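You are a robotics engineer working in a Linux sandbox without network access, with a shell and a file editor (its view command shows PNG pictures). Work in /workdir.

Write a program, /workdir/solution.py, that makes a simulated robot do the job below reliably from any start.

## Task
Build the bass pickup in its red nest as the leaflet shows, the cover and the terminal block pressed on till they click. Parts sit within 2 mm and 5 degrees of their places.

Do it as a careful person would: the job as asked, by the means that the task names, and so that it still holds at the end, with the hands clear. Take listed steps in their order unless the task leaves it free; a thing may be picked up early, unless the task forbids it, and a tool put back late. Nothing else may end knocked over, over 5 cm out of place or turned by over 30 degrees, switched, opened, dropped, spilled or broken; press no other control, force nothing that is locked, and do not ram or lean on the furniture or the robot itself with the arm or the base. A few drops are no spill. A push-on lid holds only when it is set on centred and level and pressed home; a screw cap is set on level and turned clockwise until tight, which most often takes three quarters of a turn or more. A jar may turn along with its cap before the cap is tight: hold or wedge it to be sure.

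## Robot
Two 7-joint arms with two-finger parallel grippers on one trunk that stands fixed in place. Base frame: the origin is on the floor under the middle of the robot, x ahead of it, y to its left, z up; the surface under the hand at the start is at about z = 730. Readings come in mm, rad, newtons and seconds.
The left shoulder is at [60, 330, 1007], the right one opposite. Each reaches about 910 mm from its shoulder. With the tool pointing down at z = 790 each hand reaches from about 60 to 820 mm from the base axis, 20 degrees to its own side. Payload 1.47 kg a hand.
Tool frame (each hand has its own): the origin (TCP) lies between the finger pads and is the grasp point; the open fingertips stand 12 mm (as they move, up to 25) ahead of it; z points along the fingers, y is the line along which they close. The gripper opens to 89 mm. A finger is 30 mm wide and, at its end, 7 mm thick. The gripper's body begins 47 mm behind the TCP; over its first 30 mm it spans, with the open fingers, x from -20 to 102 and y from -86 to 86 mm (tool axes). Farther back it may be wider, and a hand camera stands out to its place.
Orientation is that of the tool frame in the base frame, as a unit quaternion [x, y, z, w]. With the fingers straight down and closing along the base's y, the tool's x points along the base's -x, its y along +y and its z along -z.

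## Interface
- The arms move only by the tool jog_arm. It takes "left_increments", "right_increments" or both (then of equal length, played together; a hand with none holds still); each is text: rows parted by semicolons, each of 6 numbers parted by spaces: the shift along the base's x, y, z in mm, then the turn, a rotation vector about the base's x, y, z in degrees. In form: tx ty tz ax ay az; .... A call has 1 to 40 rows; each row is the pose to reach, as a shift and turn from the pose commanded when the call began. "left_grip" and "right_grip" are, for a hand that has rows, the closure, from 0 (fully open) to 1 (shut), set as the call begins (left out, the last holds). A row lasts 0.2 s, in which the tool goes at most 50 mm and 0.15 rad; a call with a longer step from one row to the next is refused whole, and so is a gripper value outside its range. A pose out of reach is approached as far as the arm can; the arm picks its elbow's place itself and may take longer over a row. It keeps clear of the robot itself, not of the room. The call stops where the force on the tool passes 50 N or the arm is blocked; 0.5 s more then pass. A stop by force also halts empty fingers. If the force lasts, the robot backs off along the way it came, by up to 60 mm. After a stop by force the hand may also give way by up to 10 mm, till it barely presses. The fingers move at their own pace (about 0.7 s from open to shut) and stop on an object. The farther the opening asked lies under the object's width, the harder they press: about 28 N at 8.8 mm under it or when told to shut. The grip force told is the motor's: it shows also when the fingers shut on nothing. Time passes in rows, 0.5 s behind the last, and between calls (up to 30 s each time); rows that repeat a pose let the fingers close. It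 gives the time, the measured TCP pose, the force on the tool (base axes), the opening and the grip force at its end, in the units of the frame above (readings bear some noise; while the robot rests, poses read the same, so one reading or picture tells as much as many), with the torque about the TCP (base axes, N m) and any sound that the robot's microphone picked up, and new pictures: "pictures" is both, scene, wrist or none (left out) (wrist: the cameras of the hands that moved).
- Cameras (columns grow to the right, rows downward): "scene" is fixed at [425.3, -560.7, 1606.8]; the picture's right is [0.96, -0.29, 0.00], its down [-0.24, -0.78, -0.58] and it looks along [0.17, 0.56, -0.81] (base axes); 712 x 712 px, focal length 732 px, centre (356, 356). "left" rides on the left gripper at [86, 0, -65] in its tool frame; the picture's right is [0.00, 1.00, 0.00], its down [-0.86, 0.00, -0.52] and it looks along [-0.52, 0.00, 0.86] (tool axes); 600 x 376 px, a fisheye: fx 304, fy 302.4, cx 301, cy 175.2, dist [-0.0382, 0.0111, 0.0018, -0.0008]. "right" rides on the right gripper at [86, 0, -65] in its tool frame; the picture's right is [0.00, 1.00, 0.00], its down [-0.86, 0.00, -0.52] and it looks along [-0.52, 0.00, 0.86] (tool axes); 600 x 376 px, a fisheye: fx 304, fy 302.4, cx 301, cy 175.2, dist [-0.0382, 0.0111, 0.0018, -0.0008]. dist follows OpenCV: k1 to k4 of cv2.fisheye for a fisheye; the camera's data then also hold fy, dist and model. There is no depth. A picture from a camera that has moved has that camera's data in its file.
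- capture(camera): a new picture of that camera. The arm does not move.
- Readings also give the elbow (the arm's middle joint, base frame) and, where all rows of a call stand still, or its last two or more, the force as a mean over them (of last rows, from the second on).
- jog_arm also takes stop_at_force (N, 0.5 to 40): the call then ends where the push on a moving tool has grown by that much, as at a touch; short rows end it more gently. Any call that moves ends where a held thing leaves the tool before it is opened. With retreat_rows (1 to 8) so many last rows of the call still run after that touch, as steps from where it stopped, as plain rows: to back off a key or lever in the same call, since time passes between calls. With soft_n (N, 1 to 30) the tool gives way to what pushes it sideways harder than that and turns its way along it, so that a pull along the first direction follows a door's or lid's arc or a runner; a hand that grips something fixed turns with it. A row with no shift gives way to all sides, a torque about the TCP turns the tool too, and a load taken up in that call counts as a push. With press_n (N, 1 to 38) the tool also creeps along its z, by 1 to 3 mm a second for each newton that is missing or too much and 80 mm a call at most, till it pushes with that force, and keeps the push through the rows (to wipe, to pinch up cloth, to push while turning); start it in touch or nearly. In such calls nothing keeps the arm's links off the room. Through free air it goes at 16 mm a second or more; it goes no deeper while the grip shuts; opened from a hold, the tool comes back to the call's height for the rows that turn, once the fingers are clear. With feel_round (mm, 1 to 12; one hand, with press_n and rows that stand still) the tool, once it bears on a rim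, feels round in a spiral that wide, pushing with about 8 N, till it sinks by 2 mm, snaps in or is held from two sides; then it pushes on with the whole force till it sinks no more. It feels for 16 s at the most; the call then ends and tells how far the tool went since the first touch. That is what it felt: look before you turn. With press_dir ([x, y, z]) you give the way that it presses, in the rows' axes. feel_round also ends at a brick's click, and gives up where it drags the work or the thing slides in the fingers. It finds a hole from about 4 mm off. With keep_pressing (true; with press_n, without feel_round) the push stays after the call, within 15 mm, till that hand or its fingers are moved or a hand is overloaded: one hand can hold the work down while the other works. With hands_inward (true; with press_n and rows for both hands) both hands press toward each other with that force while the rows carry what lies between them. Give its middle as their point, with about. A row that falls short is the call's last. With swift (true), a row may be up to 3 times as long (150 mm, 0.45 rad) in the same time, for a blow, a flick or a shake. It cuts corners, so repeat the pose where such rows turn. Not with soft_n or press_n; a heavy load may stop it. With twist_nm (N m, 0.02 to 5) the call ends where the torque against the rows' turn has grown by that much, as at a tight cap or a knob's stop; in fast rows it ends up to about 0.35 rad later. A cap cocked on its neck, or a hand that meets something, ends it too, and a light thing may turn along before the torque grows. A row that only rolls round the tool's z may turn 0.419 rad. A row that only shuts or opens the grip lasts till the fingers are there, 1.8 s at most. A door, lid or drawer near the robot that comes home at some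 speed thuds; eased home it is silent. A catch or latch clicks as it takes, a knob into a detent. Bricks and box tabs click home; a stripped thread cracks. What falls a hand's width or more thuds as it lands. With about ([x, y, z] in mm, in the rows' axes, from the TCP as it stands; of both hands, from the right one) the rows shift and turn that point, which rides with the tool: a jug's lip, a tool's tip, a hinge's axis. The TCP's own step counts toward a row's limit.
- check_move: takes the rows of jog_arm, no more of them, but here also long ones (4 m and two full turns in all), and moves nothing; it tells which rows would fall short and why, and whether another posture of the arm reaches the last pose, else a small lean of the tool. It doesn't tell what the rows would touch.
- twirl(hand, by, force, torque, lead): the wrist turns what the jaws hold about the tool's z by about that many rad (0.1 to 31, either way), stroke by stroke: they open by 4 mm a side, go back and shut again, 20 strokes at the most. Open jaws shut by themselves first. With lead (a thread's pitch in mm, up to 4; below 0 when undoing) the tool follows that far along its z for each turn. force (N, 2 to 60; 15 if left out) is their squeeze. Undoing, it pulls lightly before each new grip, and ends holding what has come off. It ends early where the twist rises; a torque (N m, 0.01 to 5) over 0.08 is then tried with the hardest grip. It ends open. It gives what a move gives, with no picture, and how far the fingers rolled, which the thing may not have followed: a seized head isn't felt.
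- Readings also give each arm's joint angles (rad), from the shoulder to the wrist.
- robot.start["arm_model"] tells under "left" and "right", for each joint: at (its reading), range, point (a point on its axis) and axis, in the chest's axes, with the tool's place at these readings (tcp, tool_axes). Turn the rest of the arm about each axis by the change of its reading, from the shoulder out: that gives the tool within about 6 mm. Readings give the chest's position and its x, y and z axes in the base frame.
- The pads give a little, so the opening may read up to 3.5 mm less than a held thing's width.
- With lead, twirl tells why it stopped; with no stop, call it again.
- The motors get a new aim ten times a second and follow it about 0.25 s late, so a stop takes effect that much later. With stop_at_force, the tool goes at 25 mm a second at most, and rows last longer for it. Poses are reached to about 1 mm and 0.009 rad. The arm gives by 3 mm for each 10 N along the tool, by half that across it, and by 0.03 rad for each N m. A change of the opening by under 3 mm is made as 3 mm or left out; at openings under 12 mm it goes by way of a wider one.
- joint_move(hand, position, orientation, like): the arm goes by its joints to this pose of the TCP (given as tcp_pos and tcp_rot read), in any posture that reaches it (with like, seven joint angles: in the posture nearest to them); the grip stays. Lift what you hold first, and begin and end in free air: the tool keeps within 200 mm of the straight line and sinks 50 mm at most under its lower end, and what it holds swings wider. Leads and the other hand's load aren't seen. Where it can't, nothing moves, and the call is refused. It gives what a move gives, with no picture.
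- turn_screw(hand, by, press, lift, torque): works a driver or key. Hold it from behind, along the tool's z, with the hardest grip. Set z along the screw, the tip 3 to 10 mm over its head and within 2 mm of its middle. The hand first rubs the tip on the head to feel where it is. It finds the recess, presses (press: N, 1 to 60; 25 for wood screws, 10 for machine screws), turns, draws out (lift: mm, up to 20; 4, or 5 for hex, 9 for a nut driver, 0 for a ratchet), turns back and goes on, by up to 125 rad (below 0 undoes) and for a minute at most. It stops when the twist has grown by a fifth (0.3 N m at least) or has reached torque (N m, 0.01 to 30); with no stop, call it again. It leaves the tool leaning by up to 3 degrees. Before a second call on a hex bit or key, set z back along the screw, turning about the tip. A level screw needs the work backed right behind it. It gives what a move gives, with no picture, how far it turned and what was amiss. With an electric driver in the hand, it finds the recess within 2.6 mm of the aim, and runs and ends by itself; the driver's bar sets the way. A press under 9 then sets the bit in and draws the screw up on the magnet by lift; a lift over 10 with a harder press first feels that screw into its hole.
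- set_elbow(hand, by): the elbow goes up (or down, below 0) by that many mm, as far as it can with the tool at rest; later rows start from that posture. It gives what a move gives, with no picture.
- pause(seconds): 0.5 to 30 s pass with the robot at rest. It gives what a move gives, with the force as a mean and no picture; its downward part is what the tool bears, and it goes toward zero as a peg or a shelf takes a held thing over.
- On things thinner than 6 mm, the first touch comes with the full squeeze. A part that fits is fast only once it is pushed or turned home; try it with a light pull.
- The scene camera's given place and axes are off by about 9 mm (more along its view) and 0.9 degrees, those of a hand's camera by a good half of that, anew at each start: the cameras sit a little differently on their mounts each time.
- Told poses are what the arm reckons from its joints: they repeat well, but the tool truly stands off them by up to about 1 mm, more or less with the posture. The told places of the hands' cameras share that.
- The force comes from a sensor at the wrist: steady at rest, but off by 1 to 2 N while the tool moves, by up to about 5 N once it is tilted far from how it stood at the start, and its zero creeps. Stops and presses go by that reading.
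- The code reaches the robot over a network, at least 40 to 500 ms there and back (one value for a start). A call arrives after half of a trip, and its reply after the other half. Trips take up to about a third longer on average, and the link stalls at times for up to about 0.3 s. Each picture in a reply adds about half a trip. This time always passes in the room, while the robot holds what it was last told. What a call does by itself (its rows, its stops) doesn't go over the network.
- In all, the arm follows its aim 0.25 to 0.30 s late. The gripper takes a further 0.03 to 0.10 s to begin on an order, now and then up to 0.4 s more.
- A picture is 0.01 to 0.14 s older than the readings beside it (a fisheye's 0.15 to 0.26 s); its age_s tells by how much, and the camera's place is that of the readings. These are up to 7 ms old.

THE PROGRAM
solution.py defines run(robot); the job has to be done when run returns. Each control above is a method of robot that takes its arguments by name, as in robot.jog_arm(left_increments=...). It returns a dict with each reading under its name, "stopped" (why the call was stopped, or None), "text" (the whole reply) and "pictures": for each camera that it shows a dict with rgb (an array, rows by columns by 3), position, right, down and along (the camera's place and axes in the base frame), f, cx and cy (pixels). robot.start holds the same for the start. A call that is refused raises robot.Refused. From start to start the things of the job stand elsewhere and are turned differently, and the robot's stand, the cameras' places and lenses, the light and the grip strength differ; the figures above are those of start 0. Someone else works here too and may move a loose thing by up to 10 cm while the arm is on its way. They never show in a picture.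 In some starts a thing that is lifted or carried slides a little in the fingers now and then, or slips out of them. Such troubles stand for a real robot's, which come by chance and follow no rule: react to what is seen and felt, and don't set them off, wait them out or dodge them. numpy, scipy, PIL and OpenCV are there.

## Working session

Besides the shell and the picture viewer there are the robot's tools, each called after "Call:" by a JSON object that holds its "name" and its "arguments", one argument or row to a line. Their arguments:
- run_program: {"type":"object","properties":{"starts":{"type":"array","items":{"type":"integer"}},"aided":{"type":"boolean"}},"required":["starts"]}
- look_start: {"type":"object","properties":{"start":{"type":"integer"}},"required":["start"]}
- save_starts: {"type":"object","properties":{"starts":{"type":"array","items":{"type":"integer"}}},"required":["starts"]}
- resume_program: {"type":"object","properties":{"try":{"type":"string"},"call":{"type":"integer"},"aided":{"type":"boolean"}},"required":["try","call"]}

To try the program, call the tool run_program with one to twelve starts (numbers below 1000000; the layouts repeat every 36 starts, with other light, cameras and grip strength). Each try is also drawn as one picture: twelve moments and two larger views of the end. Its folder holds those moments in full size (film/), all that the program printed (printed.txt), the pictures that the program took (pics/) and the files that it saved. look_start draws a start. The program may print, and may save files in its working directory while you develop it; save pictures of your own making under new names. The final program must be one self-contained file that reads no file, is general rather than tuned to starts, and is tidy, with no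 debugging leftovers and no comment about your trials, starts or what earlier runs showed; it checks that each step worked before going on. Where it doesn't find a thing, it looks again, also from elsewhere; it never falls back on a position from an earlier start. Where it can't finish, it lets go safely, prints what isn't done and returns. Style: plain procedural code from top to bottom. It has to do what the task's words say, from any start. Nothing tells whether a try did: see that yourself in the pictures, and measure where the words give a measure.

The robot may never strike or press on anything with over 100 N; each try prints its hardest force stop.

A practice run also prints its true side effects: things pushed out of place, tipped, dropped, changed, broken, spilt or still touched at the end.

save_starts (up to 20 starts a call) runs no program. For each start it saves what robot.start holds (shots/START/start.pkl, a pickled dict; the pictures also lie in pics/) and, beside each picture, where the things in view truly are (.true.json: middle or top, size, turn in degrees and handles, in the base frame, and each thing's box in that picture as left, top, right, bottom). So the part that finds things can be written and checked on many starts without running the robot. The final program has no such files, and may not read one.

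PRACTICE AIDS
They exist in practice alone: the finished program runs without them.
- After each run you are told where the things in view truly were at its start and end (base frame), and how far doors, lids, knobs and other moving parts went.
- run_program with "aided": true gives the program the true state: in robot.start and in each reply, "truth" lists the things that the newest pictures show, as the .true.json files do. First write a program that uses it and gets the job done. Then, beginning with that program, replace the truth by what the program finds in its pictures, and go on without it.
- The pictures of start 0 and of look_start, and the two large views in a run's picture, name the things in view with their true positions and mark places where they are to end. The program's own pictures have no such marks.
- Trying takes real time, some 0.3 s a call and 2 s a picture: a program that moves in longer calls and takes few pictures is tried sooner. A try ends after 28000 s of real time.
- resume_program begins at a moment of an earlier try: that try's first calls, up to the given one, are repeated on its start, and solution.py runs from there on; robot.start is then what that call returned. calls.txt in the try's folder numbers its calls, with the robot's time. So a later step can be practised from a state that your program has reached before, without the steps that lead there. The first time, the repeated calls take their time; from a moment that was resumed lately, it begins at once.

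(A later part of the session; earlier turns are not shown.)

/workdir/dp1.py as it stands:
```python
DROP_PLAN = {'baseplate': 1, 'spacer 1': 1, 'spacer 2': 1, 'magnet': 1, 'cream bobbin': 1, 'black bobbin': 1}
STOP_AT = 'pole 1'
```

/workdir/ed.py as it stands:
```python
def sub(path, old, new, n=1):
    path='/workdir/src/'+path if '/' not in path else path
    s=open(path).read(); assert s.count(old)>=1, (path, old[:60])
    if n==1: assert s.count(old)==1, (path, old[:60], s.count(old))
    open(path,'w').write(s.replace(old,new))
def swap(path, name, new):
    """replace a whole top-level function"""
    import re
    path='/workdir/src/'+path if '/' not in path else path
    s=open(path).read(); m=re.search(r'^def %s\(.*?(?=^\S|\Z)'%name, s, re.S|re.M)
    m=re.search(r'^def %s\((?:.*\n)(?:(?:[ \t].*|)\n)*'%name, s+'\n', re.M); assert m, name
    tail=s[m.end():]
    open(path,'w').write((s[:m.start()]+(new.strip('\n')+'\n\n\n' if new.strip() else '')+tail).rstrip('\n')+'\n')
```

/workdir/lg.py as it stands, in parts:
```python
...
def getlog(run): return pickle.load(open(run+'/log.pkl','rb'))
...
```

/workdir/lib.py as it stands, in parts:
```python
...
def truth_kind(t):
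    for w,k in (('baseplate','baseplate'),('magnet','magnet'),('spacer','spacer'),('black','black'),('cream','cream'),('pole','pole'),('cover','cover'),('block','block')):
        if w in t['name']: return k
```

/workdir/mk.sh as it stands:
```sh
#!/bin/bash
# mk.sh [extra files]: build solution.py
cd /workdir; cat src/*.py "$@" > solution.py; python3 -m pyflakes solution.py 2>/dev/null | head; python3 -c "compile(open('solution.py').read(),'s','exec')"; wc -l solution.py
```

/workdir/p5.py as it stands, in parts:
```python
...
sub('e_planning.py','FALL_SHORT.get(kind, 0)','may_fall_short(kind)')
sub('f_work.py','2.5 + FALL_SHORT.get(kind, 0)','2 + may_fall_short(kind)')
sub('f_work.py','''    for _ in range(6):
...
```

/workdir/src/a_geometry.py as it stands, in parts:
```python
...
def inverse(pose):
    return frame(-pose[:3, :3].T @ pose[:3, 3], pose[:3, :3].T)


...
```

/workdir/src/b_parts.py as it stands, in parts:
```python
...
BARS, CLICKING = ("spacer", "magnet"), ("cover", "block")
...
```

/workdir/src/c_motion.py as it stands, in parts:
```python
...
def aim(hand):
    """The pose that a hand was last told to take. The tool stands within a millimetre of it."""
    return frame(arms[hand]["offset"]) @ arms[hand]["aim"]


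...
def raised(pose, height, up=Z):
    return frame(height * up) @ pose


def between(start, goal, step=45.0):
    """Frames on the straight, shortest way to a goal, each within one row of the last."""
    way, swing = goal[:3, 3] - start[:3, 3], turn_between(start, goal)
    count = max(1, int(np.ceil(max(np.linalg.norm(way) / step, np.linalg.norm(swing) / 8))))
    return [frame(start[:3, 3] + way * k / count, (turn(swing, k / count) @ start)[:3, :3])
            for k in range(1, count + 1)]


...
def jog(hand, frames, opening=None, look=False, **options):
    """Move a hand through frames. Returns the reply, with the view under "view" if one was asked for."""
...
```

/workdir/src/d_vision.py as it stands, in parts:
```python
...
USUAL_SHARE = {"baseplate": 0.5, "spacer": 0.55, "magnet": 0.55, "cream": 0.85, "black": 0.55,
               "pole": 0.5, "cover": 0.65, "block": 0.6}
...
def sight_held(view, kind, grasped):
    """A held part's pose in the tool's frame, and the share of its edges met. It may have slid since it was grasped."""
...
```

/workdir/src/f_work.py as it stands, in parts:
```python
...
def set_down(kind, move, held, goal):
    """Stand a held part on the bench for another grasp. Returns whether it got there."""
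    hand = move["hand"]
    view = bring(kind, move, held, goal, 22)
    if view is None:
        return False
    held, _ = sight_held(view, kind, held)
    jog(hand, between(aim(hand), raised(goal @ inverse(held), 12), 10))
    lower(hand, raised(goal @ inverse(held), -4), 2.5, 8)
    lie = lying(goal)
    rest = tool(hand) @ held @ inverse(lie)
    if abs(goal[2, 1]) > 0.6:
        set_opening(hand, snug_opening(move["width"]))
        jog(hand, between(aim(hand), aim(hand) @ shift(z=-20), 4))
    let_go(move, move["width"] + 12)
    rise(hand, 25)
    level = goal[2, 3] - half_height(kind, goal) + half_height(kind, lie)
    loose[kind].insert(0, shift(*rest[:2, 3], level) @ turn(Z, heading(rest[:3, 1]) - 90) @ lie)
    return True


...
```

Call:
{"name": "run_program", "arguments": {
  "starts": [230,243,237],
  "aided": true
}}

```text
start 230: the program ran to its end; ended at 590 s after 287 calls; force stops 0; side effects: none; picture: runs/024_start230/film.png
truly, at the start (base frame, mm): pickup baseplate middle [489.0, 156.0, 750.0], turned -123.0 degrees; bar magnet middle [627.0, 265.0, 751.0], turned -90.0 degrees; maple spacer middle [617.0, 365.0, 751.0], turned -90.0 degrees; maple spacer middle [657.0, 365.0, 751.0], turned -90.0 degrees; black coil bobbin middle [505.0, 284.0, 746.0], turned -4.0 degrees; cream coil bobbin middle [809.0, 403.0, 746.0], turned 6.0 degrees; pole piece middle [721.0, -302.0, 751.0], turned -88.0 degrees; pole piece middle [577.0, 50.0, 751.0], turned 128.0 degrees; pole piece middle [694.0, -300.0, 751.0], turned -40.0 degrees; pole piece middle [519.0, 33.0, 751.0], turned -15.0 degrees; pole piece middle [694.0, 183.0, 751.0], turned -90.0 degrees; pole piece middle [483.0, -20.0, 751.0], turned -144.0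 degrees; pole piece middle [572.0, 82.0, 751.0], turned -30.0 degrees; pole piece middle [521.0, -259.0, 751.0], turned -54.0 degrees; pickup cover middle [602.0, -298.0, 750.0], turned -130.0 degrees; terminal block middle [745.0, -80.0, 746.0], turned -33.0 degrees
truly, at the end (base frame, mm): pickup baseplate middle [653.0, 74.0, 772.0], turned -90.0 degrees; bar magnet middle [652.0, 84.0, 768.0], turned -90.0 degrees; maple spacer middle [632.0, 84.0, 768.0], turned -90.0 degrees; maple spacer middle [672.0, 84.0, 768.0], turned 90.0 degrees; black coil bobbin middle [505.0, 284.0, 746.0], turned -4.0 degrees; cream coil bobbin middle [809.0, 403.0, 746.0], turned 6.0 degrees; pole piece middle [721.0, -302.0, 751.0], turned -88.0 degrees; pole piece middle [577.0, 50.0, 751.0], turned 128.0 degrees; pole piece middle [694.0, -300.0, 751.0], turned -40.0 degrees; pole piece middle [519.0, 33.0, 751.0], turned -15.0 degrees; pole piece middle [694.0, 183.0, 751.0], turned -90.0 degrees; pole piece middle [483.0, -20.0, 751.0], turned -144.0 degrees; pole piece middle [572.0, 82.0, 751.0], turned -30.0 degrees; pole piece middle [521.0, -259.0, 751.0], turned -54.0 degrees; pickup cover middle [602.0, -298.0, 750.0], turned -130.0 degrees; terminal block middle [745.0, -80.0, 746.0], turned -33.0 degrees
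Had to stop: test ends
Not done: cream bobbin, black bobbin, pole 1, pole 2, pole 3, pole 4, pole 5, pole 6, pole 7, pole 8, cover, block

start 243: the program ran to its end; ended at 209 s after 88 calls; force stops 0; side effects: none; picture: runs/024_start243/film.png
truly, at the start (base frame, mm): pickup baseplate middle [516.0, 195.0, 757.0], turned 58.0 degrees; bar magnet middle [627.0, 165.0, 751.0], turned -90.0 degrees; maple spacer middle [617.0, 265.0, 751.0], turned -90.0 degrees; maple spacer middle [657.0, 265.0, 751.0], turned -90.0 degrees; black coil bobbin middle [692.0, 359.0, 746.0], turned -97.0 degrees; cream coil bobbin middle [823.0, 290.0, 746.0], turned 173.0 degrees; pole piece middle [576.0, -210.0, 751.0], turned -124.0 degrees; pole piece middle [650.0, -162.0, 751.0], turned -107.0 degrees; pole piece middle [445.0, -182.0, 741.0], turned 112.0 degrees; pole piece middle [456.0, -106.0, 741.0], turned 141.0 degrees; pole piece middle [485.0, -214.0, 751.0], turned -62.0 degrees; pole piece middle [458.0, -211.0, 741.0], turned 134.0 degrees; pole piece middle [494.0, -52.0, 751.0], turned 96.0 degrees; pole piece middle [581.0, -137.0, 751.0], turned -104.0 degrees; pickup cover middle [637.0, -411.0, 750.0], turned -21.0 degrees; terminal block middle [517.0, -119.0, 746.0], turned -128.0 degrees
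truly, at the end (base frame, mm): pickup baseplate middle [652.0, -27.0, 772.0], turned -90.0 degrees; bar magnet middle [652.0, -17.0, 768.0], turned -90.0 degrees; maple spacer middle [672.0, -17.0, 768.0], turned -90.0 degrees; maple spacer middle [632.0, -17.0, 768.0], turned -90.0 degrees; cream coil bobbin middle [823.0, 290.0, 746.0], turned 173.0 degrees; pole piece middle [576.0, -210.0, 751.0], turned -124.0 degrees; pole piece middle [650.0, -162.0, 751.0], turned -107.0 degrees; pole piece middle [445.0, -182.0, 741.0], turned 112.0 degrees; pole piece middle [456.0, -106.0, 741.0], turned 141.0 degrees; pole piece middle [485.0, -214.0, 751.0], turned -62.0 degrees; pole piece middle [458.0, -211.0, 741.0], turned 134.0 degrees; pole piece middle [494.0, -52.0, 751.0], turned 96.0 degrees; pole piece middle [581.0, -137.0, 751.0], turned -104.0 degrees; pickup cover middle [637.0, -411.0, 750.0], turned -21.0 degrees; terminal block middle [517.0, -119.0, 746.0], turned -128.0 degrees
Had to stop: test ends
Not done: cream bobbin, black bobbin, pole 1, pole 2, pole 3, pole 4, pole 5, pole 6, pole 7, pole 8, cover, block

start 237: the program ran to its end; ended at 350 s after 152 calls; force stops 0; side effects: none; picture: runs/024_start237/film.png
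truly, at the start (base frame, mm): pickup baseplate middle [535.0, 281.0, 755.0], turned 110.0 degrees; bar magnet middle [627.0, 165.0, 751.0], turned -90.0 degrees; maple spacer middle [617.0, 265.0, 751.0], turned -90.0 degrees; maple spacer middle [657.0, 265.0, 751.0], turned -90.0 degrees; black coil bobbin middle [532.0, 46.0, 746.0], turned 140.0 degrees; cream coil bobbin middle [772.0, 252.0, 746.0], turned 88.0 degrees; pole piece middle [747.0, -4.0, 751.0], turned -69.0 degrees; pole piece middle [446.0, -201.0, 741.0], turned -152.0 degrees; pole piece middle [730.0, -299.0, 751.0], turned -52.0 degrees; pole piece middle [600.0, -184.0, 751.0], turned -91.0 degrees; pole piece middle [575.0, -118.0, 751.0], turned 139.0 degrees; pole piece middle [726.0, -136.0, 751.0], turned -103.0 degrees; pole piece middle [670.0, -193.0, 751.0], turned -132.0 degrees; pole piece middle [460.0, -103.0, 741.0], turned 150.0 degrees; pickup cover middle [725.0, -416.0, 750.0], turned 7.0 degrees; terminal block middle [463.0, -274.0, 737.0], turned -151.0 degrees
truly, at the end (base frame, mm): pickup baseplate middle [652.0, -27.0, 772.0], turned -90.0 degrees; bar magnet middle [652.0, -16.0, 768.0], turned -90.0 degrees; maple spacer middle [632.0, -17.0, 768.0], turned -90.0 degrees; maple spacer middle [672.0, -17.0, 768.0], turned -90.0 degrees; black coil bobbin middle [532.0, 46.0, 746.0], turned 140.0 degrees; cream coil bobbin middle [772.0, 252.0, 746.0], turned 88.0 degrees; pole piece middle [747.0, -4.0, 751.0], turned -69.0 degrees; pole piece middle [446.0, -201.0, 741.0], turned -152.0 degrees; pole piece middle [730.0, -299.0, 751.0], turned -52.0 degrees; pole piece middle [600.0, -184.0, 751.0], turned -91.0 degrees; pole piece middle [575.0, -118.0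, 751.0], turned 139.0 degrees; pole piece middle [726.0, -136.0, 751.0], turned -103.0 degrees; pole piece middle [670.0, -193.0, 751.0], turned -132.0 degrees; pole piece middle [460.0, -103.0, 741.0], turned 150.0 degrees; pickup cover middle [725.0, -416.0, 750.0], turned 7.0 degrees; terminal block middle [463.0, -274.0, 737.0], turned -151.0 degrees
Had to stop: test ends
Not done: cream bobbin, black bobbin, pole 1, pole 2, pole 3, pole 4, pole 5, pole 6, pole 7, pole 8, cover, block
```

```bash
cd /workdir; cat > fin.py <<'E'
exec(open('/workdir/lg2.py').read())
import sys
for d in sys.argv[1:]:
    e=getlog(d)[-1]
    if e.get('truth'): print(d[-8:],[(truth_kind(t)[:3],[int(x) for x in t['centre']],t['tilt']) for t in e['truth'] if truth_kind(t) in BARS+('baseplate','cream','black')])
E
python3 summ.py runs/024_* | cut -c1-2500; python3 fin.py runs/024_*
```

```text
== runs/024_start230
96 baseplate :  MAP x v-0.2 w54.1 T(l t-0 c0.3) h.51 h.51 h.51 vT1.8 feel[0.0,-0.1,0.9]? in(-0.1,-0.1,0.9/0.0) fit(0.0,0.5,0.2;0.1,-0.7).56
317 spacer 1 :  x vT10.3 top0.3 v0.2 w5.6 T(l t-0 c1.0) h.53 h.53 h.58 vT4.5 note side [0.   1.53 0.   0.   0.   0.   fit(0.2,-1.3,0.9;45.1,-0.3).51 fit(0.3,0.1,-1.6;44.7,1.3).42 check spacer 1 NOT SEATED x vT10.9 top0.9 v0.3 w62.1 T(l t7 c6.4 stage) h.17 vT5.6 set_down spacer True x vT9.3 top-0.7 v-0.5 w6.5 T(l t-0 c1.0) h.77 vT2.9 set_down spacer True x vT9.3 top-0.7 v-0.1 w62.1 T(l t-0 c4.0 stage) h.27(5.2,-1.5,0.7) vT2.8 set_down spacer True xMOVED x vT9.3 top-0.7 v0.4 w6.5 T(l t-0 c1.0) h.80 vT3.1 set_down spacer True x vT9.4 top-0.6 v0.3 w62.1 T(l t-0 c4.0 stage) h.20 vT3.6 set_down spacer True x vT10.3 top0.3 v0.4 w5.6 T(l t-0 c1.0) h.41 h.41 h.56 v0.4 feel[-1.4,0.5,0.1] in(-1.5,0.3,-0.3/0.6) fit(-0.2,0.1,-0.3;-0.3,0.1).57
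506 spacer 2 :  x vT10.2 top0.2 v-0.3 w5.6 T(l t-0 c1.0) h.58 h.58 h.63 vT7.8 note roll [ 0.    0.    0.   39.96  0.   fit(0.4,0.4,0.5;45.0,-0.1).49 fit(0.4,-1.2,0.9;45.0,-0.2).39 check spacer 2 NOT SEATED x vT10.8 top0.8 vT11.1 T(l t-0 c2.1 stage FAIL) search_near spacer True [631.    83.05 7 x vT10.9 top0.9 v0.8 w62.1 T(l t-0 c2.1 stage) h.24(-3.0,-0.5,0.2) vT4.8 set_down spacer True xMOVED x vT9.3 top-0.7 v0.6 w6.5 T(l t-0 c1.0) h.51 vT2.5 set_down spacer True x vT9.5 top-0.5 v0.1 w62.1 T(l t-0 c4.0 stage) h.14 vT3.5 set_down spacer True x vT10.3 top0.3 v-0.3 w5.6 T(l t-0 c1.0) h.51 h.51 h.50 v1.4 feel[1.1,-0.5,0.1] in(1.3,-0.3,0.5/0.6) fit(-0.0,-0.6,-1.3;0.2,-0.4).54
586 magnet :  x vT10.3 top0.3 v0.4 w12.1 T(l t-0 c0.4) h.60 h.60 h.54 vT3.8 note along [2.61 0.   0.   0.   0.   0.  fit(2.7,-0.0,1.0;2.6,-2.0).73 fit(2.7,0.0,1.1;1.8,-2.2).67 check magnet NOT SEATED x vT10.8 top0.8 v-0.2 w12.1 T(l t2 c2.4) h.65 h.65 h.56 vT1.1 feel[-0.3,0.5,0.0] in(-0.1,0.6,-0.4/0.1) fit(-0.2,-0.1,-0.4;1.5,0.4).68
590.1 c286 cpu 23 elbow (559.1, 6) nest [652.43  73.17 762.17]
== runs/024_start237
143 baseplate :  MAP x v-0.1 w54.0 T(l t4 c1.2) !the held thing left the tool! insert baseplate lost search_near baseplate True [550.32 235.8 x v0.2 w53.6 T(l t5 c1.2) !the held thing left the tool! insert baseplate lost search_near baseplate True [580.8  158.3 x v-0.1 w54.0 T(l t-3 c0.3) h.51 h.51 h.51 vT4.2 feel[-0.5,0.5,-2.6] in(0.1,0.2,-0.2/0.0) fit(0.1,-0.1,0.4;0.3,-0.8).50
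180 spacer 1 :  x vT10.3 top0.3 v0.1 w5.6 T(l t-0 c1.4) h.47 h.47 h.62 vT4.8 note roll [  0.    0.    0.  -32.4   0.  fit(-0.2,0.5,-0.6;-0.5,-0.3).59
217 spacer 2 :  x vT10.5 top0.5 v-0.4 w5.6 T(l t-0 c1.0) h.54 h.54 h.62 vT5.0 note roll [  0.    0.    0.  -25.8   0.  fit(-0.4,0.3,-0.9;0.0,0.7).48
345 magnet :  x vT10.4 top0.4 v-0.2 w12.0 T(l t-0 c0.4) h.46 h.46 h.52 vT4.3 note side [ 0.   -2.25  0.    0.    0.   fit(0.2,-1.6,1.0;-11.4,0.1).60 fit(0.3,-1.6,1.2;-15.2,0.2).63 check magnet NOT SEATED x vT12.2 top2.2 v0.2 w0.0 T(l t14 c8.5 FAIL) search_near magnet True [651.55 -15.78 7 x x vT7.3 top-2.7 v-0.3 w12.0 T(r t-0 c2.8) h.67 h.67 h.66 vT1.2 feel[-0.5,0.5,-0.2]? in(-0.3,0.8,-0.5/0.1) fit(-0.1,-0.1,0.0;1.8,0.6).73
349.7 c151 cpu 24 elbow (602.0, 132) nest [650.96 -25.45 760.19]
== runs/024_start243
104 baseplate :  MAP x v-0.3 w54.1 T(l t6 c0.3) h.50 h.50 h.53 vT1.9 feel[-0.8,-0.6,-0.5]? in(-0.8,-0.9,0.1/0.0) fit(0.8,0.2,0.4;0.2,-0.8).57
138 spacer 1 :  x vT11.0 top1.0 v-0.0 w5.6 T(l t-0 c1.6) h.54 h.54 h.55 vT3.6 note side [ 0.   -1.98  0.    0.    0.   fit(0.1,0.2,0.0;-0.4,-0.3).53
171 spacer 2 :  x vT11.1 top1.1 v-0.3 w5.6 T(l t-0 c1.0) h.56 h.56 h.56 vT4.5 note yaw [0.   0.   0.   0.   0.   2.66] fit(0.2,-0.3,0.0;0.3,-0.7).54
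204 magnet :  x vT11.0 top1.0 v-0.8 w12.1 T(l t-0 c0.4) h.54 h.54 h.53 vT4.0 note yaw [0.   0.   0.   0.   0.   2.07] fit(0.1,0.0,-0.1;4.3,-0.2).70
208.6 c87 cpu 12 elbow (559.0, 6) nest [652.76 -25.79 761.23]
start230 [('bas', [653, 74, 772], 0), ('mag', [652, 84, 768], 0), ('spa', [632, 84, 768], 180), ('spa', [672, 84, 768], 0), ('bla', [505, 284, 746], 0), ('cre', [809, 403, 746], 0)]
start237 [('bas', [652, -27, 772], 0), ('mag', [652, -16, 768], 0), ('spa', [632, -17, 768], 0), ('spa', [672, -17, 768], 0), ('bla', [532, 46, 746], 0), ('cre', [772, 252, 746], 0)]
start243 [('bas', [652, -27, 772], 0), ('mag', [652, -17, 768], 0), ('spa', [672, -17, 768], 0), ('spa', [632, -17, 768], 0), ('bla', [692, 359, 746], 0), ('cre', [823, 290, 746], 0)]
```

```bash
cd /workdir; cat > e4.py <<'E'
from ed import *
sub('f_work.py','''    held, _ = sight_held(view, kind, held)
    jog(hand, between(aim(hand), raised(goal @ inverse(held), 12), 10))
''','''    seen, share = sight_held(view, kind, held)
    held = seen if share > 0.6 * USUAL_SHARE[kind] else held
    jog(hand, between(aim(hand), raised(goal @ inverse(held), 12), 10))
''')
E
python3 e4.py; ./mk.sh dbg.py drops.py dp1.py
```

```text
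2055 solution.py
```

Call:
{"name": "run_program", "arguments": {
  "starts": [216,217,219,220,222],
  "aided": true
}}

```text
start 216: the program ran to its end; ended at 754 s after 299 calls; force stops 0; side effects: none; picture: runs/025_start216/film.png
truly, at the start (base frame, mm): pickup baseplate middle [575.0, 33.0, 750.0], turned -71.0 degrees; bar magnet middle [677.0, 115.0, 751.0], turned -90.0 degrees; maple spacer middle [667.0, 215.0, 751.0], turned -90.0 degrees; maple spacer middle [707.0, 215.0, 751.0], turned -90.0 degrees; black coil bobbin middle [575.0, 257.0, 746.0], turned 57.0 degrees; cream coil bobbin middle [860.0, 243.0, 746.0], turned -26.0 degrees; pole piece middle [540.0, -84.0, 751.0], turned -145.0 degrees; pole piece middle [770.0, -225.0, 751.0], turned -108.0 degrees; pole piece middle [794.0, -367.0, 751.0], turned 1.0 degrees; pole piece middle [508.0, -161.0, 741.0], turned 106.0 degrees; pole piece middle [615.0, -81.0, 751.0], turned -19.0 degrees; pole piece middle [521.0, -187.0, 741.0], turned -69.0 degrees; pole piece middle [717.0, -233.0, 751.0], turned -95.0 degrees; pole piece middle [770.0, -345.0, 751.0], turned 78.0 degrees; pickup cover middle [541.0, -313.0, 750.0], turned 99.0 degrees; terminal block middle [666.0, -254.0, 746.0], turned -23.0 degrees
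truly, at the end (base frame, mm): pickup baseplate middle [703.0, -77.0, 772.0], turned -90.0 degrees; bar magnet middle [703.0, -67.0, 768.0], turned -90.0 degrees; maple spacer middle [683.0, -67.0, 768.0], turned -90.0 degrees; black coil bobbin middle [691.0, -67.0, 778.0], turned 90.0 degrees; cream coil bobbin middle [715.0, -67.0, 778.0], turned -90.0 degrees; pole piece middle [540.0, -84.0, 751.0], turned -145.0 degrees; pole piece middle [770.0, -225.0, 751.0], turned -108.0 degrees; pole piece middle [794.0, -367.0, 751.0], turned 1.0 degrees; pole piece middle [508.0, -161.0, 741.0], turned 106.0 degrees; pole piece middle [615.0, -81.0, 751.0], turned -19.0 degrees; pole piece middle [521.0, -187.0, 741.0], turned -69.0 degrees; pole piece middle [717.0, -233.0, 751.0], turned -95.0 degrees; pole piece middle [770.0, -345.0, 751.0], turned 78.0 degrees; pickup cover middle [541.0, -313.0, 750.0], turned 99.0 degrees; terminal block middle [666.0, -254.0, 746.0], turned -23.0 degrees
Had to stop: test ends
Not done: pole 1, pole 2, pole 3, pole 4, pole 5, pole 6, pole 7, pole 8, cover, block

start 217: the program ran to its end; ended at 1303 s after 433 calls; force stops 0; side effects: none; picture: runs/025_start217/film.png
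truly, at the start (base frame, mm): pickup baseplate middle [457.0, 234.0, 748.0], turned 57.0 degrees; bar magnet middle [628.0, 265.0, 751.0], turned -90.0 degrees; maple spacer middle [618.0, 365.0, 751.0], turned -90.0 degrees; maple spacer middle [658.0, 365.0, 751.0], turned -90.0 degrees; black coil bobbin middle [703.0, 445.0, 746.0], turned -94.0 degrees; cream coil bobbin middle [805.0, 379.0, 746.0], turned -179.0 degrees; pole piece middle [631.0, -40.0, 751.0], turned 41.0 degrees; pole piece middle [721.0, -12.0, 751.0], turned -112.0 degrees; pole piece middle [509.0, 0.0, 751.0], turned -156.0 degrees; pole piece middle [548.0, 84.0, 751.0], turned -47.0 degrees; pole piece middle [662.0, -47.0, 751.0], turned 150.0 degrees; pole piece middle [588.0, -154.0, 751.0], turned 8.0 degrees; pole piece middle [667.0, -288.0, 751.0], turned 141.0 degrees; pole piece middle [749.0, -246.0, 751.0], turned 132.0 degrees; pickup cover middle [528.0, -229.0, 750.0], turned 65.0 degrees; terminal block middle [715.0, -111.0, 746.0], turned 176.0 degrees
truly, at the end (base frame, mm): pickup baseplate middle [652.0, 73.0, 772.0], turned -90.0 degrees; bar magnet middle [652.0, 83.0, 768.0], turned 90.0 degrees; maple spacer middle [632.0, 83.0, 768.0], turned -90.0 degrees; maple spacer middle [672.0, 83.0, 768.0], turned 90.0 degrees; black coil bobbin middle [640.0, 83.0, 778.0], turned 90.0 degrees; cream coil bobbin middle [663.0, 83.0, 778.0], turned 90.0 degrees; pole piece middle [631.0, -40.0, 751.0], turned 41.0 degrees; pole piece middle [721.0, -12.0, 751.0], turned -112.0 degrees; pole piece middle [509.0, 0.0, 751.0], turned -156.0 degrees; pole piece middle [548.0, 84.0, 751.0], turned -47.0 degrees; pole piece middle [662.0, -47.0, 751.0], turned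 150.0 degrees; pole piece middle [588.0, -154.0, 751.0], turned 8.0 degrees; pole piece middle [667.0, -288.0, 751.0], turned 141.0 degrees; pole piece middle [749.0, -246.0, 751.0], turned 132.0 degrees; pickup cover middle [528.0, -229.0, 750.0], turned 65.0 degrees; terminal block middle [715.0, -111.0, 746.0], turned 176.0 degrees
Not done: black bobbin, pole 1, pole 2, pole 3, pole 4, pole 5, pole 6, pole 7, pole 8, cover, block

start 219: the program ran to its end; ended at 1002 s after 312 calls; force stops 0; side effects: none; picture: runs/025_start219/film.png
truly, at the start (base frame, mm): pickup baseplate middle [467.0, 150.0, 748.0], turned 83.0 degrees; bar magnet middle [627.0, 165.0, 751.0], turned -90.0 degrees; maple spacer middle [617.0, 265.0, 751.0], turned -90.0 degrees; maple spacer middle [657.0, 265.0, 751.0], turned -90.0 degrees; black coil bobbin middle [713.0, 141.0, 746.0], turned -168.0 degrees; cream coil bobbin middle [810.0, 302.0, 746.0], turned 36.0 degrees; pole piece middle [549.0, -254.0, 751.0], turned 31.0 degrees; pole piece middle [703.0, -138.0, 751.0], turned 149.0 degrees; pole piece middle [624.0, -426.0, 751.0], turned 158.0 degrees; pole piece middle [668.0, -332.0, 751.0], turned -105.0 degrees; pole piece middle [516.0, -60.0, 751.0], turned -147.0 degrees; pole piece middle [756.0, -266.0, 751.0], turned 17.0 degrees; pole piece middle [754.0, -78.0, 751.0], turned 129.0 degrees; pole piece middle [492.0, -211.0, 751.0], turned -39.0 degrees; pickup cover middle [444.0, -128.0, 745.0], turned 66.0 degrees; terminal block middle [569.0, 0.0, 746.0], turned 162.0 degrees
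truly, at the end (base frame, mm): pickup baseplate middle [653.0, -27.0, 772.0], turned -90.0 degrees; bar magnet middle [652.0, -17.0, 768.0], turned -90.0 degrees; maple spacer middle [633.0, -16.0, 768.0], turned -90.0 degrees; black coil bobbin middle [665.0, 18.0, 791.0], turned -133.0 degrees; cream coil bobbin middle [665.0, -17.0, 778.0], turned -90.0 degrees; pole piece middle [549.0, -254.0, 751.0], turned 31.0 degrees; pole piece middle [703.0, -138.0, 751.0], turned 149.0 degrees; pole piece middle [624.0, -426.0, 751.0], turned 158.0 degrees; pole piece middle [668.0, -332.0, 751.0], turned -105.0 degrees; pole piece middle [516.0, -60.0, 751.0], turned -147.0 degrees; pole piece middle [756.0, -266.0, 751.0], turned 17.0 degrees; pole piece middle [754.0, -78.0, 751.0], turned 129.0 degrees; pole piece middle [492.0, -211.0, 751.0], turned -39.0 degrees; pickup cover middle [444.0, -128.0, 745.0], turned 66.0 degrees; terminal block middle [569.0, 0.0, 746.0], turned 162.0 degrees
Not done: black bobbin, pole 1, pole 2, pole 3, pole 4, pole 5, pole 6, pole 7, pole 8, cover, block

start 220: the program ran to its end; ended at 647 s after 204 calls; force stops 4, the hardest at 56 N; side effects: none; picture: runs/025_start220/film.png
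truly, at the start (base frame, mm): pickup baseplate middle [513.0, -3.0, 748.0], turned 64.0 degrees; bar magnet middle [678.0, 65.0, 751.0], turned -90.0 degrees; maple spacer middle [668.0, 165.0, 751.0], turned -90.0 degrees; maple spacer middle [708.0, 165.0, 751.0], turned -90.0 degrees; black coil bobbin middle [662.0, 259.0, 746.0], turned 19.0 degrees; cream coil bobbin middle [817.0, 154.0, 746.0], turned -170.0 degrees; pole piece middle [726.0, -395.0, 751.0], turned -76.0 degrees; pole piece middle [529.0, -170.0, 751.0], turned 19.0 degrees; pole piece middle [490.0, -330.0, 741.0], turned -71.0 degrees; pole piece middle [756.0, -283.0, 751.0], turned -116.0 degrees; pole piece middle [626.0, -102.0, 751.0], turned -164.0 degrees; pole piece middle [684.0, -262.0, 751.0], turned -118.0 degrees; pole piece middle [629.0, -343.0, 751.0], turned 165.0 degrees; pole piece middle [807.0, -201.0, 751.0], turned 167.0 degrees; pickup cover middle [547.0, -423.0, 750.0], turned -17.0 degrees; terminal block middle [716.0, -425.0, 746.0], turned -23.0 degrees
truly, at the end (base frame, mm): pickup baseplate middle [702.0, -128.0, 772.0], turned -90.0 degrees; bar magnet middle [678.0, 65.0, 751.0], turned -90.0 degrees; maple spacer middle [722.0, -118.0, 769.0], turned -90.0 degrees; maple spacer middle [647.0, -88.0, 743.0], turned -92.0 degrees; black coil bobbin middle [662.0, 259.0, 746.0], turned 19.0 degrees; cream coil bobbin middle [817.0, 154.0, 746.0], turned -170.0 degrees; pole piece middle [726.0, -395.0, 751.0], turned -76.0 degrees; pole piece middle [529.0, -170.0, 751.0], turned 19.0 degrees; pole piece middle [490.0, -330.0, 741.0], turned -71.0 degrees; pole piece middle [756.0, -283.0, 751.0], turned -116.0 degrees; pole piece middle [626.0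, -102.0, 751.0], turned -164.0 degrees; pole piece middle [684.0, -262.0, 751.0], turned -118.0 degrees; pole piece middle [629.0, -343.0, 751.0], turned 165.0 degrees; pole piece middle [807.0, -201.0, 751.0], turned 167.0 degrees; pickup cover middle [547.0, -423.0, 750.0], turned -17.0 degrees; terminal block middle [716.0, -425.0, 746.0], turned -23.0 degrees
Had to stop: stopped in row 4 (left hand): the force on the tool passed its limit at 56 N (the readings are from after the stop) (hand on the other arm); the commanded pose is now the measured one
Not done: spacer 2, magnet, cream bobbin, black bobbin, pole 1, pole 2, pole 3, pole 4, pole 5, pole 6, pole 7, pole 8, cover, block

start 222: the program ran to its end; ended at 1313 s after 409 calls; force stops 0; side effects: none; picture: runs/025_start222/film.png
truly, at the start (base frame, mm): pickup baseplate middle [593.0, 355.0, 750.0], turned 11.0 degrees; bar magnet middle [627.0, 165.0, 751.0], turned -90.0 degrees; maple spacer middle [617.0, 265.0, 751.0], turned -90.0 degrees; maple spacer middle [657.0, 265.0, 751.0], turned -90.0 degrees; black coil bobbin middle [547.0, 178.0, 746.0], turned 148.0 degrees; cream coil bobbin middle [767.0, 15.0, 746.0], turned 80.0 degrees; pole piece middle [661.0, -142.0, 751.0], turned -124.0 degrees; pole piece middle [586.0, -79.0, 751.0], turned -122.0 degrees; pole piece middle [495.0, -155.0, 751.0], turned 146.0 degrees; pole piece middle [606.0, -217.0, 751.0], turned 75.0 degrees; pole piece middle [623.0, -343.0, 751.0], turned 86.0 degrees; pole piece middle [752.0, -83.0, 751.0], turned 9.0 degrees; pole piece middle [585.0, -30.0, 751.0], turned -165.0 degrees; pole piece middle [670.0, -234.0, 751.0], turned -179.0 degrees; pickup cover middle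 [455.0, -54.0, 747.0], turned -54.0 degrees; terminal block middle [751.0, -115.0, 746.0], turned -48.0 degrees
truly, at the end (base frame, mm): 
Not done: spacer 2, magnet, cream bobbin, black bobbin, pole 1, pole 2, pole 3, pole 4, pole 5, pole 6, pole 7, pole 8, cover, block
```

```bash
cd /workdir; python3 summ.py runs/025_* | sed 's/ h\.[0-9]*//g; s/ vT\?-\?[0-9.]*//g; s/ top-\?[0-9.]*//g' | cut -c1-900; python3 fin.py runs/025_*
```

```text
== runs/025_start216
162 baseplate :  MAP x w54.1 T(r t-0 c0.3) DROP at [703.55 -77.31 800.32] insert baseplate lost search_near baseplate True [643.74 -40.6 x w26.9 T(r t0 c5.2 stage) set_down baseplate True x w54.1 T(r t-0 c0.3) feel[-0.7,-0.8,-0.1] in(-0.1,-0.7,-0.6/0.0) fit(0.1,-0.3,0.5;-0.1,0.7).54
287 spacer 1 :  x w5.5 T(l t-0 c4.4 stage) set_down spacer True x w5.5 T(r t7 c2.5) DROP at [656.45 -96.21 823.02] insert spacer 1 lost search_near spacer True [ 634.77 -107.41 x w5.5 T(r t28 c2.4) feel[0.7,0.7,-0.1] in(1.1,0.9,0.2/0.6) fit(-0.3,-0.2,0.1;-0.4,0.3).57
474 spacer 2 :  x w5.5 T(l t14 c4.3) DROP at [682.65 -68.69 824.78] insert spacer 2 lost search_near spacer True [729.53 -66.92 7 noplan xMOVED search_near spacer True [688.65  22.74 7 x w6.9 T(l t45 c4.4) set_down spacer True x w62.1 T(l t-0 c3.5 stage) set_down spacer True xMOVED x w5.5 T(r t-0 c1.0) feel[-1.0,-1.5,0.2] in(-0.9,-1.1,-1.7/0.6) fit(0.2,0.3,-0.4;0.3,0.7).51
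588 magnet :  x w12.0 T(r t26 c7.7) DROP at [702.35 -66.71 808.82] insert magnet lost search_near magnet True [699.81 -31.76 7 x w62.1 T(r t7 c2.5 stage)(0.5,-1.9,0.9) set_down magnet True x w12.0 T(r t-0 c0.5) feel[-1.1,-0.8,0.2] in(-0.8,-0.8,0.4/0.1) fit(0.7,-0.5,-0.7;2.0,-0.1).71
659 cream :  x w22.1 T(l t26 c7.5) DROP at [739.65  -5.89 827.28] insert cream bobbin lost search_near cream True [765.85  45.12 74 x w22.1 T(l t26 c6.9) in(-0.1,-0.1,-0.1/0.0) fit(-0.2,-0.3,0.2;0.1,-1.0).94
748 black :  x w22.1 T(l t20 c5.9) DROP at [690.65 -67.49 829.98] insert black bobbin lost search_near black True [620.46 -25.47 74 x w22.1 T(r t-0 c1.5) feel[-0.7,0.1,-0.6]? in(-0.4,0.4,2.7/4.9) fit(0.2,-0.5,-0.9;-0.1,-0.2).66
753.0 c298 cpu 31 elbow (590.9, 15) nest [702.85 -77.22 761.92]
== runs/025_start217
206 baseplate :  MAP x w53.6 T(l t-2 c1.6) DROP at [596.44 117.94 801.81] insert baseplate lost search_near baseplate True [541.24 158.1 x w26.9 T(l t1 c4.5 stage) set_down baseplate True x w54.1 T(l t-0 c1.2) feel[0.2,0.6,0.2]? in(0.2,0.7,-0.4/0.0) fit(-0.3,0.1,-0.0;-0.3,0.6).52
287 spacer 1 :  x w5.6 T(l t-0 c1.0) DROP at [668.54 156.94 818.71] insert spacer 1 lost search_near spacer True [667.31 180.27 7 x w5.6 T(l t-7 c5.1) feel[-0.5,0.2,-0.1] in(-0.1,0.4,0.0/0.6) fit(-0.3,0.1,-0.2;-0.3,-0.5).53
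370 spacer 2 :  x w5.6 T(l t-0 c1.0) DROP at [628.54 153.34 823.41] insert spacer 2 lost search_near spacer True [624.58 221.68 7 x w5.6 T(l t-21 c2.8) feel[-0.5,0.4,-0.7] in(-0.4,0.6,-0.3/0.6) fit(-0.2,0.1,-0.3;0.3,-0.4).51
736 magnet :  x w12.0 T(l t-0 c0.4) DROP at [652.24  83.24 805.51] insert magnet lost search_near magnet True [652.64 122.19 7 x w3.5 T(l t-0 c1.2 stage FAIL) search_near magnet True [653.17  99.7  7 xNONE search_near magnet True [653.21  99.82 7 xNONE search_near magnet True [653.34  99.79 7 xNONE search_near magnet True [652.61  99.76 7 xNONE search_near magnet True [653.15  99.44 7 xNONE search_near magnet True [652.42  99.47 7 xNONE search_near magnet True [652.54  99.73 7 search_near magnet False MAP xMOVED noplan x noplan search_near magnet False search_near magnet True [654.95  98.52 7 x w62.1 T(l t-0 c1.2 stage)(1.1,1.8,0.3) set_down magnet True x w12.0 T(l t-0 c0.4) feel[-0.6,0.0,0.0] in(-0.4,-0.7,0.1/0.1) fit(0.5,-0.3,-0.6;2.5,-0.4).64
868 cream :  x x w22.1 T(l t14 c2.1) DROP at [673.64 106.54 829.51] insert cream bobbin lost search_near cream True [711.41 155.75 74 x w12.8 T(l t40 c16.7 stage) set_down cream True x w13.1 T(l t-0 c0.5 stage) set_down cream True xMOVED x w22.1 T(l t-0 c0.1) in(-0.1,-0.4,0.8/0.0) fit(0.3,-0.1,-0.1;-0.1,-1.1).91
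1297 black False :  x w22.1 T(l t-0 c1.5) DROP at [647.04 119.74 831.31] insert black bobbin lost search_near black True [659.09 194.59 75 x w22.1 T(l t-14 c1.6) !the held thing left the tool! NOTIN(-1.5,-1.1,15.6/4.9) insert black bobbin lost search_near black True [641.16  82.65 77 noplan x noplan search_near black True [640.92  82.89 77 noplan x noplan search_near black True [640.42  82.76 77 noplan x noplan search_near black True [639.62  83.18 78 xNONE search_near black True [640.54  82.64 77 noplan x noplan search_near black True [640.52  82.67 77 noplan x noplan search_near black True [640.55  82.7  77 noplan x noplan search_near black True [640.13  82.68 77 noplan x noplan search_near black True [640.    82.81 77 noplan x noplan search_near black True [640.4   82.82 77 noplan x noplan search_near black True [640.1   83.06 77 noplan x noplan search_near black True [640.24  82.5  7
1302.8 c432 cpu 115 elbow (592.1, 192) nest [652.45  72.52 762.21]
== runs/025_start219
160 baseplate :  MAP xMOVED search_near baseplate True [397.46 214.6 x w53.5 T(r t-0 c0.3) !the held thing left the tool! DROP at [630.14  -5.12 799.31] insert baseplate lost search_near baseplate True [544.96  63.5 x w54.0 T(r t-6 c0.3) feel[-0.8,-1.0,-2.8] in(-0.5,-0.5,-0.4/0.0) fit(-0.4,-0.1,0.3;-0.0,0.6).42
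333 spacer 1 :  x w5.6 T(l t-0 c1.6) DROP at [666.26  19.62 822.59] insert spacer 1 lost search_near spacer True [652.36  91.07 7 xMOVED x w5.6 T(l t-0 c1.6)(5.9,0.1,0.1)(5.9,0.1,0.1)(5.4,0.1,0.2) NOTIN(0.4,-0.2,4.9/0.6) insert spacer 1 lost search_near spacer True [672.87 -18.41 7 x w61.9 T(l t7 c2.5 stage)(-4.4,-1.2,2.2) set_down spacer True xMOVED x w5.6 T(r t-0 c1.0) feel[-0.7,-1.2,0.2] in(-0.3,-1.1,0.6/0.6) fit(0.4,-0.3,0.3;-0.5,1.3).51
429 spacer 2 :  x w5.6 T(l t-0 c1.0) DROP at [634.86  18.62 823.09] insert spacer 2 lost search_near spacer True [642.04  89.4  7 x w5.6 T(l t22 c1.0) feel[1.1,0.9,-0.2] in(1.4,1.1,0.1/0.6) fit(-0.4,0.2,-0.9;0.2,0.2).54
515 magnet :  x w12.0 T(l t-0 c0.4) DROP at [646.76  19.22 822.49] insert magnet lost search_near magnet True [637.7   94.48 7 x w12.0 T(l t-0 c0.4) feel[-1.5,-1.1,0.1] in(-1.6,-1.1,0.4/0.1) fit(0.1,-0.1,0.0;2.8,0.1).60
584 cream :  x w22.1 T(l t14 c2.4) DROP at [664.36 -10.58 826.49] insert cream bobbin lost search_near cream True [690.32  15.83 77 x w22.4 T(l t15 c5.9) in(0.0,-0.3,-0.1/0.0) fit(-0.2,-0.2,0.2;0.0,-0.9).96
993 black False :  x w22.1 T(l t-0 c1.5) DROP at [647.86  -0.58 831.19] insert black bobbin lost search_near black False search_near black False MAP search_near black False MAP
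1001.3 c311 cpu 70 elbow (625.9, 307) nest [652.41 -26.71 762.  ]
== runs/025_start220
151 baseplate :  MAP x w54.0 T(r t4 c0.4) DROP at [ 693.33 -122.3   800.87] insert baseplate lost search_near baseplate True [ 677.17 -109 x w54.0 T(r t3 c0.3) feel[0.0,-0.8,1.4]? in(0.4,-0.9,1.0/0.0) fit(-0.3,-0.1,0.5;0.6,0.6).58
319 spacer 1 :  x w5.6 T(l t-0 c4.0 stage) set_down spacer True x w5.6 T(r t-0 c1.1) DROP at [687.33 -95.1  823.17] insert spacer 1 lost search_near spacer True [643.11 -89.16 7 x w0.0 T(r t-6 c6.4 FAIL) search_near spacer True [636.2  -92.38 7 x w5.6 T(r t-0 c4.5) feel[-0.3,0.0,-0.7]? in(-0.3,-0.1,-0.6/0.6) fit(-0.2,-0.4,0.1;-0.3,-0.3).58
646.3 c203 cpu 46 elbow (559.1, 9) nest [ 702.49 -127.23  762.14]
== runs/025_start222
135 baseplate :  MAP x w54.0 T(l t-0 c0.3) !the held thing left the tool! DROP at [634.81  85.14 797.68] insert baseplate lost search_near baseplate True [611.15 199.6 x w54.0 T(l t11 c4.0) feel[-0.3,0.7,-0.2]? in(-0.2,0.6,-0.2/0.0) fit(0.1,-0.1,0.3;-0.0,-0.8).49
319 spacer 1 :  x w5.7 T(l t-0 c1.6) DROP at [672.71 -17.16 804.88] insert spacer 1 lost search_near spacer True [669.7   17.2  7 x w62.1 T(l t-0 c1.2 stage)(1.1,2.0,0.7) set_down spacer True x w6.5 T(r t-0 c1.0) set_down spacer True x w62.1 T(l t-0 c1.8 stage)(-6.0,-2.0,-0.5) set_down spacer True xMOVED x w5.7 T(r t-0 c1.0) feel[-0.5,-0.3,-0.1]? in(-0.1,-0.3,-0.1/0.6) fit(0.4,0.1,-0.9;-0.3,0.6).53
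1308 spacer 2 False :  xMOVED search_near spacer True [646.39 215.12 7 x w6.5 T(l t0 c1.0) set_down spacer True x w6.5 T(l t-0 c1.4)(2.6,0.3,-0.0) set_down spacer True x w62.1 T(l t-0 c1.8 stage)(6.3,-1.5,0.0) set_down spacer True xMOVED x w5.7 T(l t-0 c1.0) DROP at [631.91 -15.66 807.18] insert spacer 2 lost search_near spacer True [610.02 -13.6  7 xNONE search_near spacer True [611.15 -13.14 7 noplan x noplan search_near spacer True [597.45 -16.62 7 x w0.0 T(l t-0 c4.7 stage FAIL) search_near spacer True [598.08 -16.57 7 x w0.0 T(r t-0 c4.9 stage FAIL) search_near spacer True [607.23 -11.56 7 noplan xNONE search_near spacer True [598.95 -13.44 7 xMOVED search_near spacer True [598.82 -13.73 7 xMOVED search_near spacer True [598.52 -13.76 7 xMOVED search_near spacer True [598.6  -13.36 7 xMOVED search_near spacer True [598.75 -13.37 7 xMOVED search_near spacer True [598.52 -13.69 7 sear
1312.5 c408 cpu 118 elbow (623.0, 408) nest [652.3  -26.69 761.63]
start216 [('bas', [703, -77, 772], 0), ('mag', [703, -67, 768], 0), ('spa', [683, -67, 768], 180), ('bla', [691, -67, 778], 0), ('cre', [715, -67, 778], 0)]
start217 [('bas', [652, 73, 772], 0), ('mag', [652, 83, 768], 0), ('spa', [632, 83, 768], 0), ('spa', [672, 83, 768], 0), ('bla', [640, 83, 778], 0), ('cre', [663, 83, 778], 0)]
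start219 [('bas', [653, -27, 772], 0), ('mag', [652, -17, 768], 0), ('spa', [672, -17, 768], 1), ('spa', [633, -16, 768], 0), ('bla', [665, 18, 791], 1), ('cre', [665, -17, 778], 1)]
start220 [('bas', [702, -128, 772], 0), ('mag', [678, 65, 751], 0), ('spa', [722, -118, 769], 53), ('spa', [647, -88, 743], 90), ('bla', [662, 259, 746], 0), ('cre', [817, 154, 746], 0)]
```

```bash
cd /workdir; awk '$1>319' runs/025_start220/log.txt | grep -v "lower\|sight_seat\|feel_top\|set_opening" | cut -c1-190 | head -70; tail -22 runs/025_start220/calls.txt | cut -c1-200
```

```text
 319.6 c110 sight_fitted spacer 1 #110 [-0.18 -0.44  0.12 -0.34 -0.28  0.06] 0.58
 319.6 c110 install spacer 1 True ==========
 328.5 c112 examine spacer #112 [707.3  165.12 751.14] d[-0.75  0.43  0.  ] lean 0
 342.1 c120 take spacer left tilt 26 cost 8.3 drop 0.5 open 16 seat True w 5.6 
 346.2 c122 DROP at [ 682.37 -116.6   808.43]
 348.7 c124 insert spacer 2 lost
 366.2 c129 judge spacer [676.84 -81.5  769.01  -0.63  -1.17  87.65] 1.15
 366.2 c129 search_near spacer True [676.84 -81.5  769.01  -0.63  -1.17  87.65]
 368.7 c130 examine spacer #130 [677.06 -81.72 769.01] d[ 0.22 -0.22  0.  ] lean 1
 386.2 c139 take spacer right tilt -0 cost 2.2 drop 0.0 open 72 seat False w 71.5 FAILED
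 401.0 c142 judge spacer [659.82 -81.72 763.39  -7.85  -7.63  93.04] 1.13
 401.0 c142 search_near spacer True [659.82 -81.72 763.39  -7.85  -7.63  93.04]
 403.6 c143 examine spacer #143 [659.7  -82.55 763.36] d[-0.12 -0.83 -0.02] lean 10
 419.3 c152 take spacer right tilt -0 cost 2.6 drop 0.0 open 72 seat False w 71.5 FAILED
 434.4 c155 judge spacer [646.78 -88.15 741.83  -2.68  -2.59  87.69] 1.25
 434.4 c155 search_near spacer True [646.78 -88.15 741.83  -2.68  -2.59  87.69]
 437.5 c156 examine spacer #156 [583.29  46.06 751.14] d[-63.5  134.2    9.31] lean 0
 453.1 c159 judge spacer [646.42 -88.33 741.55   4.     3.14  87.78] 1.22
 453.1 c159 search_near spacer True [646.42 -88.33 741.55   4.     3.14  87.78]
 456.3 c160 examine spacer #160 [583.15  46.42 751.14] d[-63.27 134.75   9.6 ] lean 0
 472.2 c163 judge spacer [646.35 -88.27 741.83  -2.57  -2.55  87.72] 1.07
 472.2 c163 search_near spacer True [646.35 -88.27 741.83  -2.57  -2.55  87.72]
 475.6 c164 examine spacer #164 [583.79  46.1  751.14] d[-62.55 134.38   9.32] lean 0
 491.2 c167 judge spacer [646.28 -88.24 742.16  16.06  13.74  86.65] 1.15
 491.2 c167 search_near spacer True [646.28 -88.24 742.16  16.06  13.74  86.65]
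 494.5 c168 examine spacer #168 [584.04  46.9  751.14] d[-62.24 135.15   8.98] lean 0
 510.1 c171 judge spacer [646.28 -88.25 741.66   7.79   6.91  87.42] 1.28
 510.1 c171 search_near spacer True [646.28 -88.25 741.66   7.79   6.91  87.42]
 513.2 c172 examine spacer #172 [583.59  45.92 751.14] d[-62.68 134.16   9.48] lean 0
 528.9 c175 judge spacer [646.42 -88.25 741.94   1.03   0.79  87.79] 1.11
 528.9 c175 search_near spacer True [646.42 -88.25 741.94   1.03   0.79  87.79]
 532.0 c176 examine spacer #176 [583.62  45.53 751.14] d[-62.81 133.79   9.2 ] lean 0
 547.5 c179 judge spacer [646.53 -88.11 741.51   3.28   2.96  87.93] 1.17
 547.5 c179 search_near spacer True [646.53 -88.11 741.51   3.28   2.96  87.93]
 562.6 c182 judge spacer [ 727.01 -117.59  766.25   29.72   29.64   86.44] 0.00
 574.3 c184 judge spacer [675.37 -95.99 766.5   18.75  28.73  93.81] 0.00
 588.5 c187 judge spacer [ 664.4  -189.79  762.82    9.     -0.79   86.63] 0.00
 598.2 c189 judge spacer [ 665.07 -189.38  763.25   13.27  -25.59   81.65] 0.00
 613.0 c192 judge spacer [690.32 -74.77 783.78 -39.13 -46.61 -67.15] 0.00
 625.2 c194 judge spacer [716.63 -80.13 779.14 -92.09  51.06  92.09] 0.00
 625.2 c194 search_near spacer False 
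 635.2 c197    ! the force on the tool passed its limit at 51 N (the readings are from after the stop) (hand on the other arm)  F [ 1.4 -1.6 -0.7] w 88.3
 638.7 c199    ! the force on the tool passed its limit at 56 N (the readings are from after the stop) (hand on the other arm)  F [-0.6 -0.8 -0.9] w 88.3
 641.8 c201    ! the force on the tool passed its limit at 56 N (the readings are from after the stop) (hand on the other arm)  F [ 1.2 -0.6 -1.8] w 88.3
 646.3 c203    ! the force on the tool passed its limit at 50 N (the readings are from after the stop) (hand on the other arm)  F [ 0.8 -0.8 -0.1] w 82.5
 646.3 c203 cpu 46 elbow (559.1, 9) nest [ 702.49 -127.23  762.14]
183 568.8 s jog_arm
184 574.3 s jog_arm
185 579.1 s jog_arm
186 582.9 s jog_arm
187 588.5 s jog_arm
188 592.7 s jog_arm
189 598.2 s jog_arm
190 601.4 s jog_arm
191 607.5 s jog_arm
192 613.0 s jog_arm
193 619.7 s jog_arm
194 625.2 s jog_arm
195 628.6 s jog_arm
196 631.1 s jog_arm
197 635.2 s jog_arm
198 636.8 s jog_arm
199 638.7 s jog_arm
200 640.3 s jog_arm
201 641.8 s jog_arm
202 644.7 s jog_arm
203 646.3 s jog_arm
204 646.5 s capture
```

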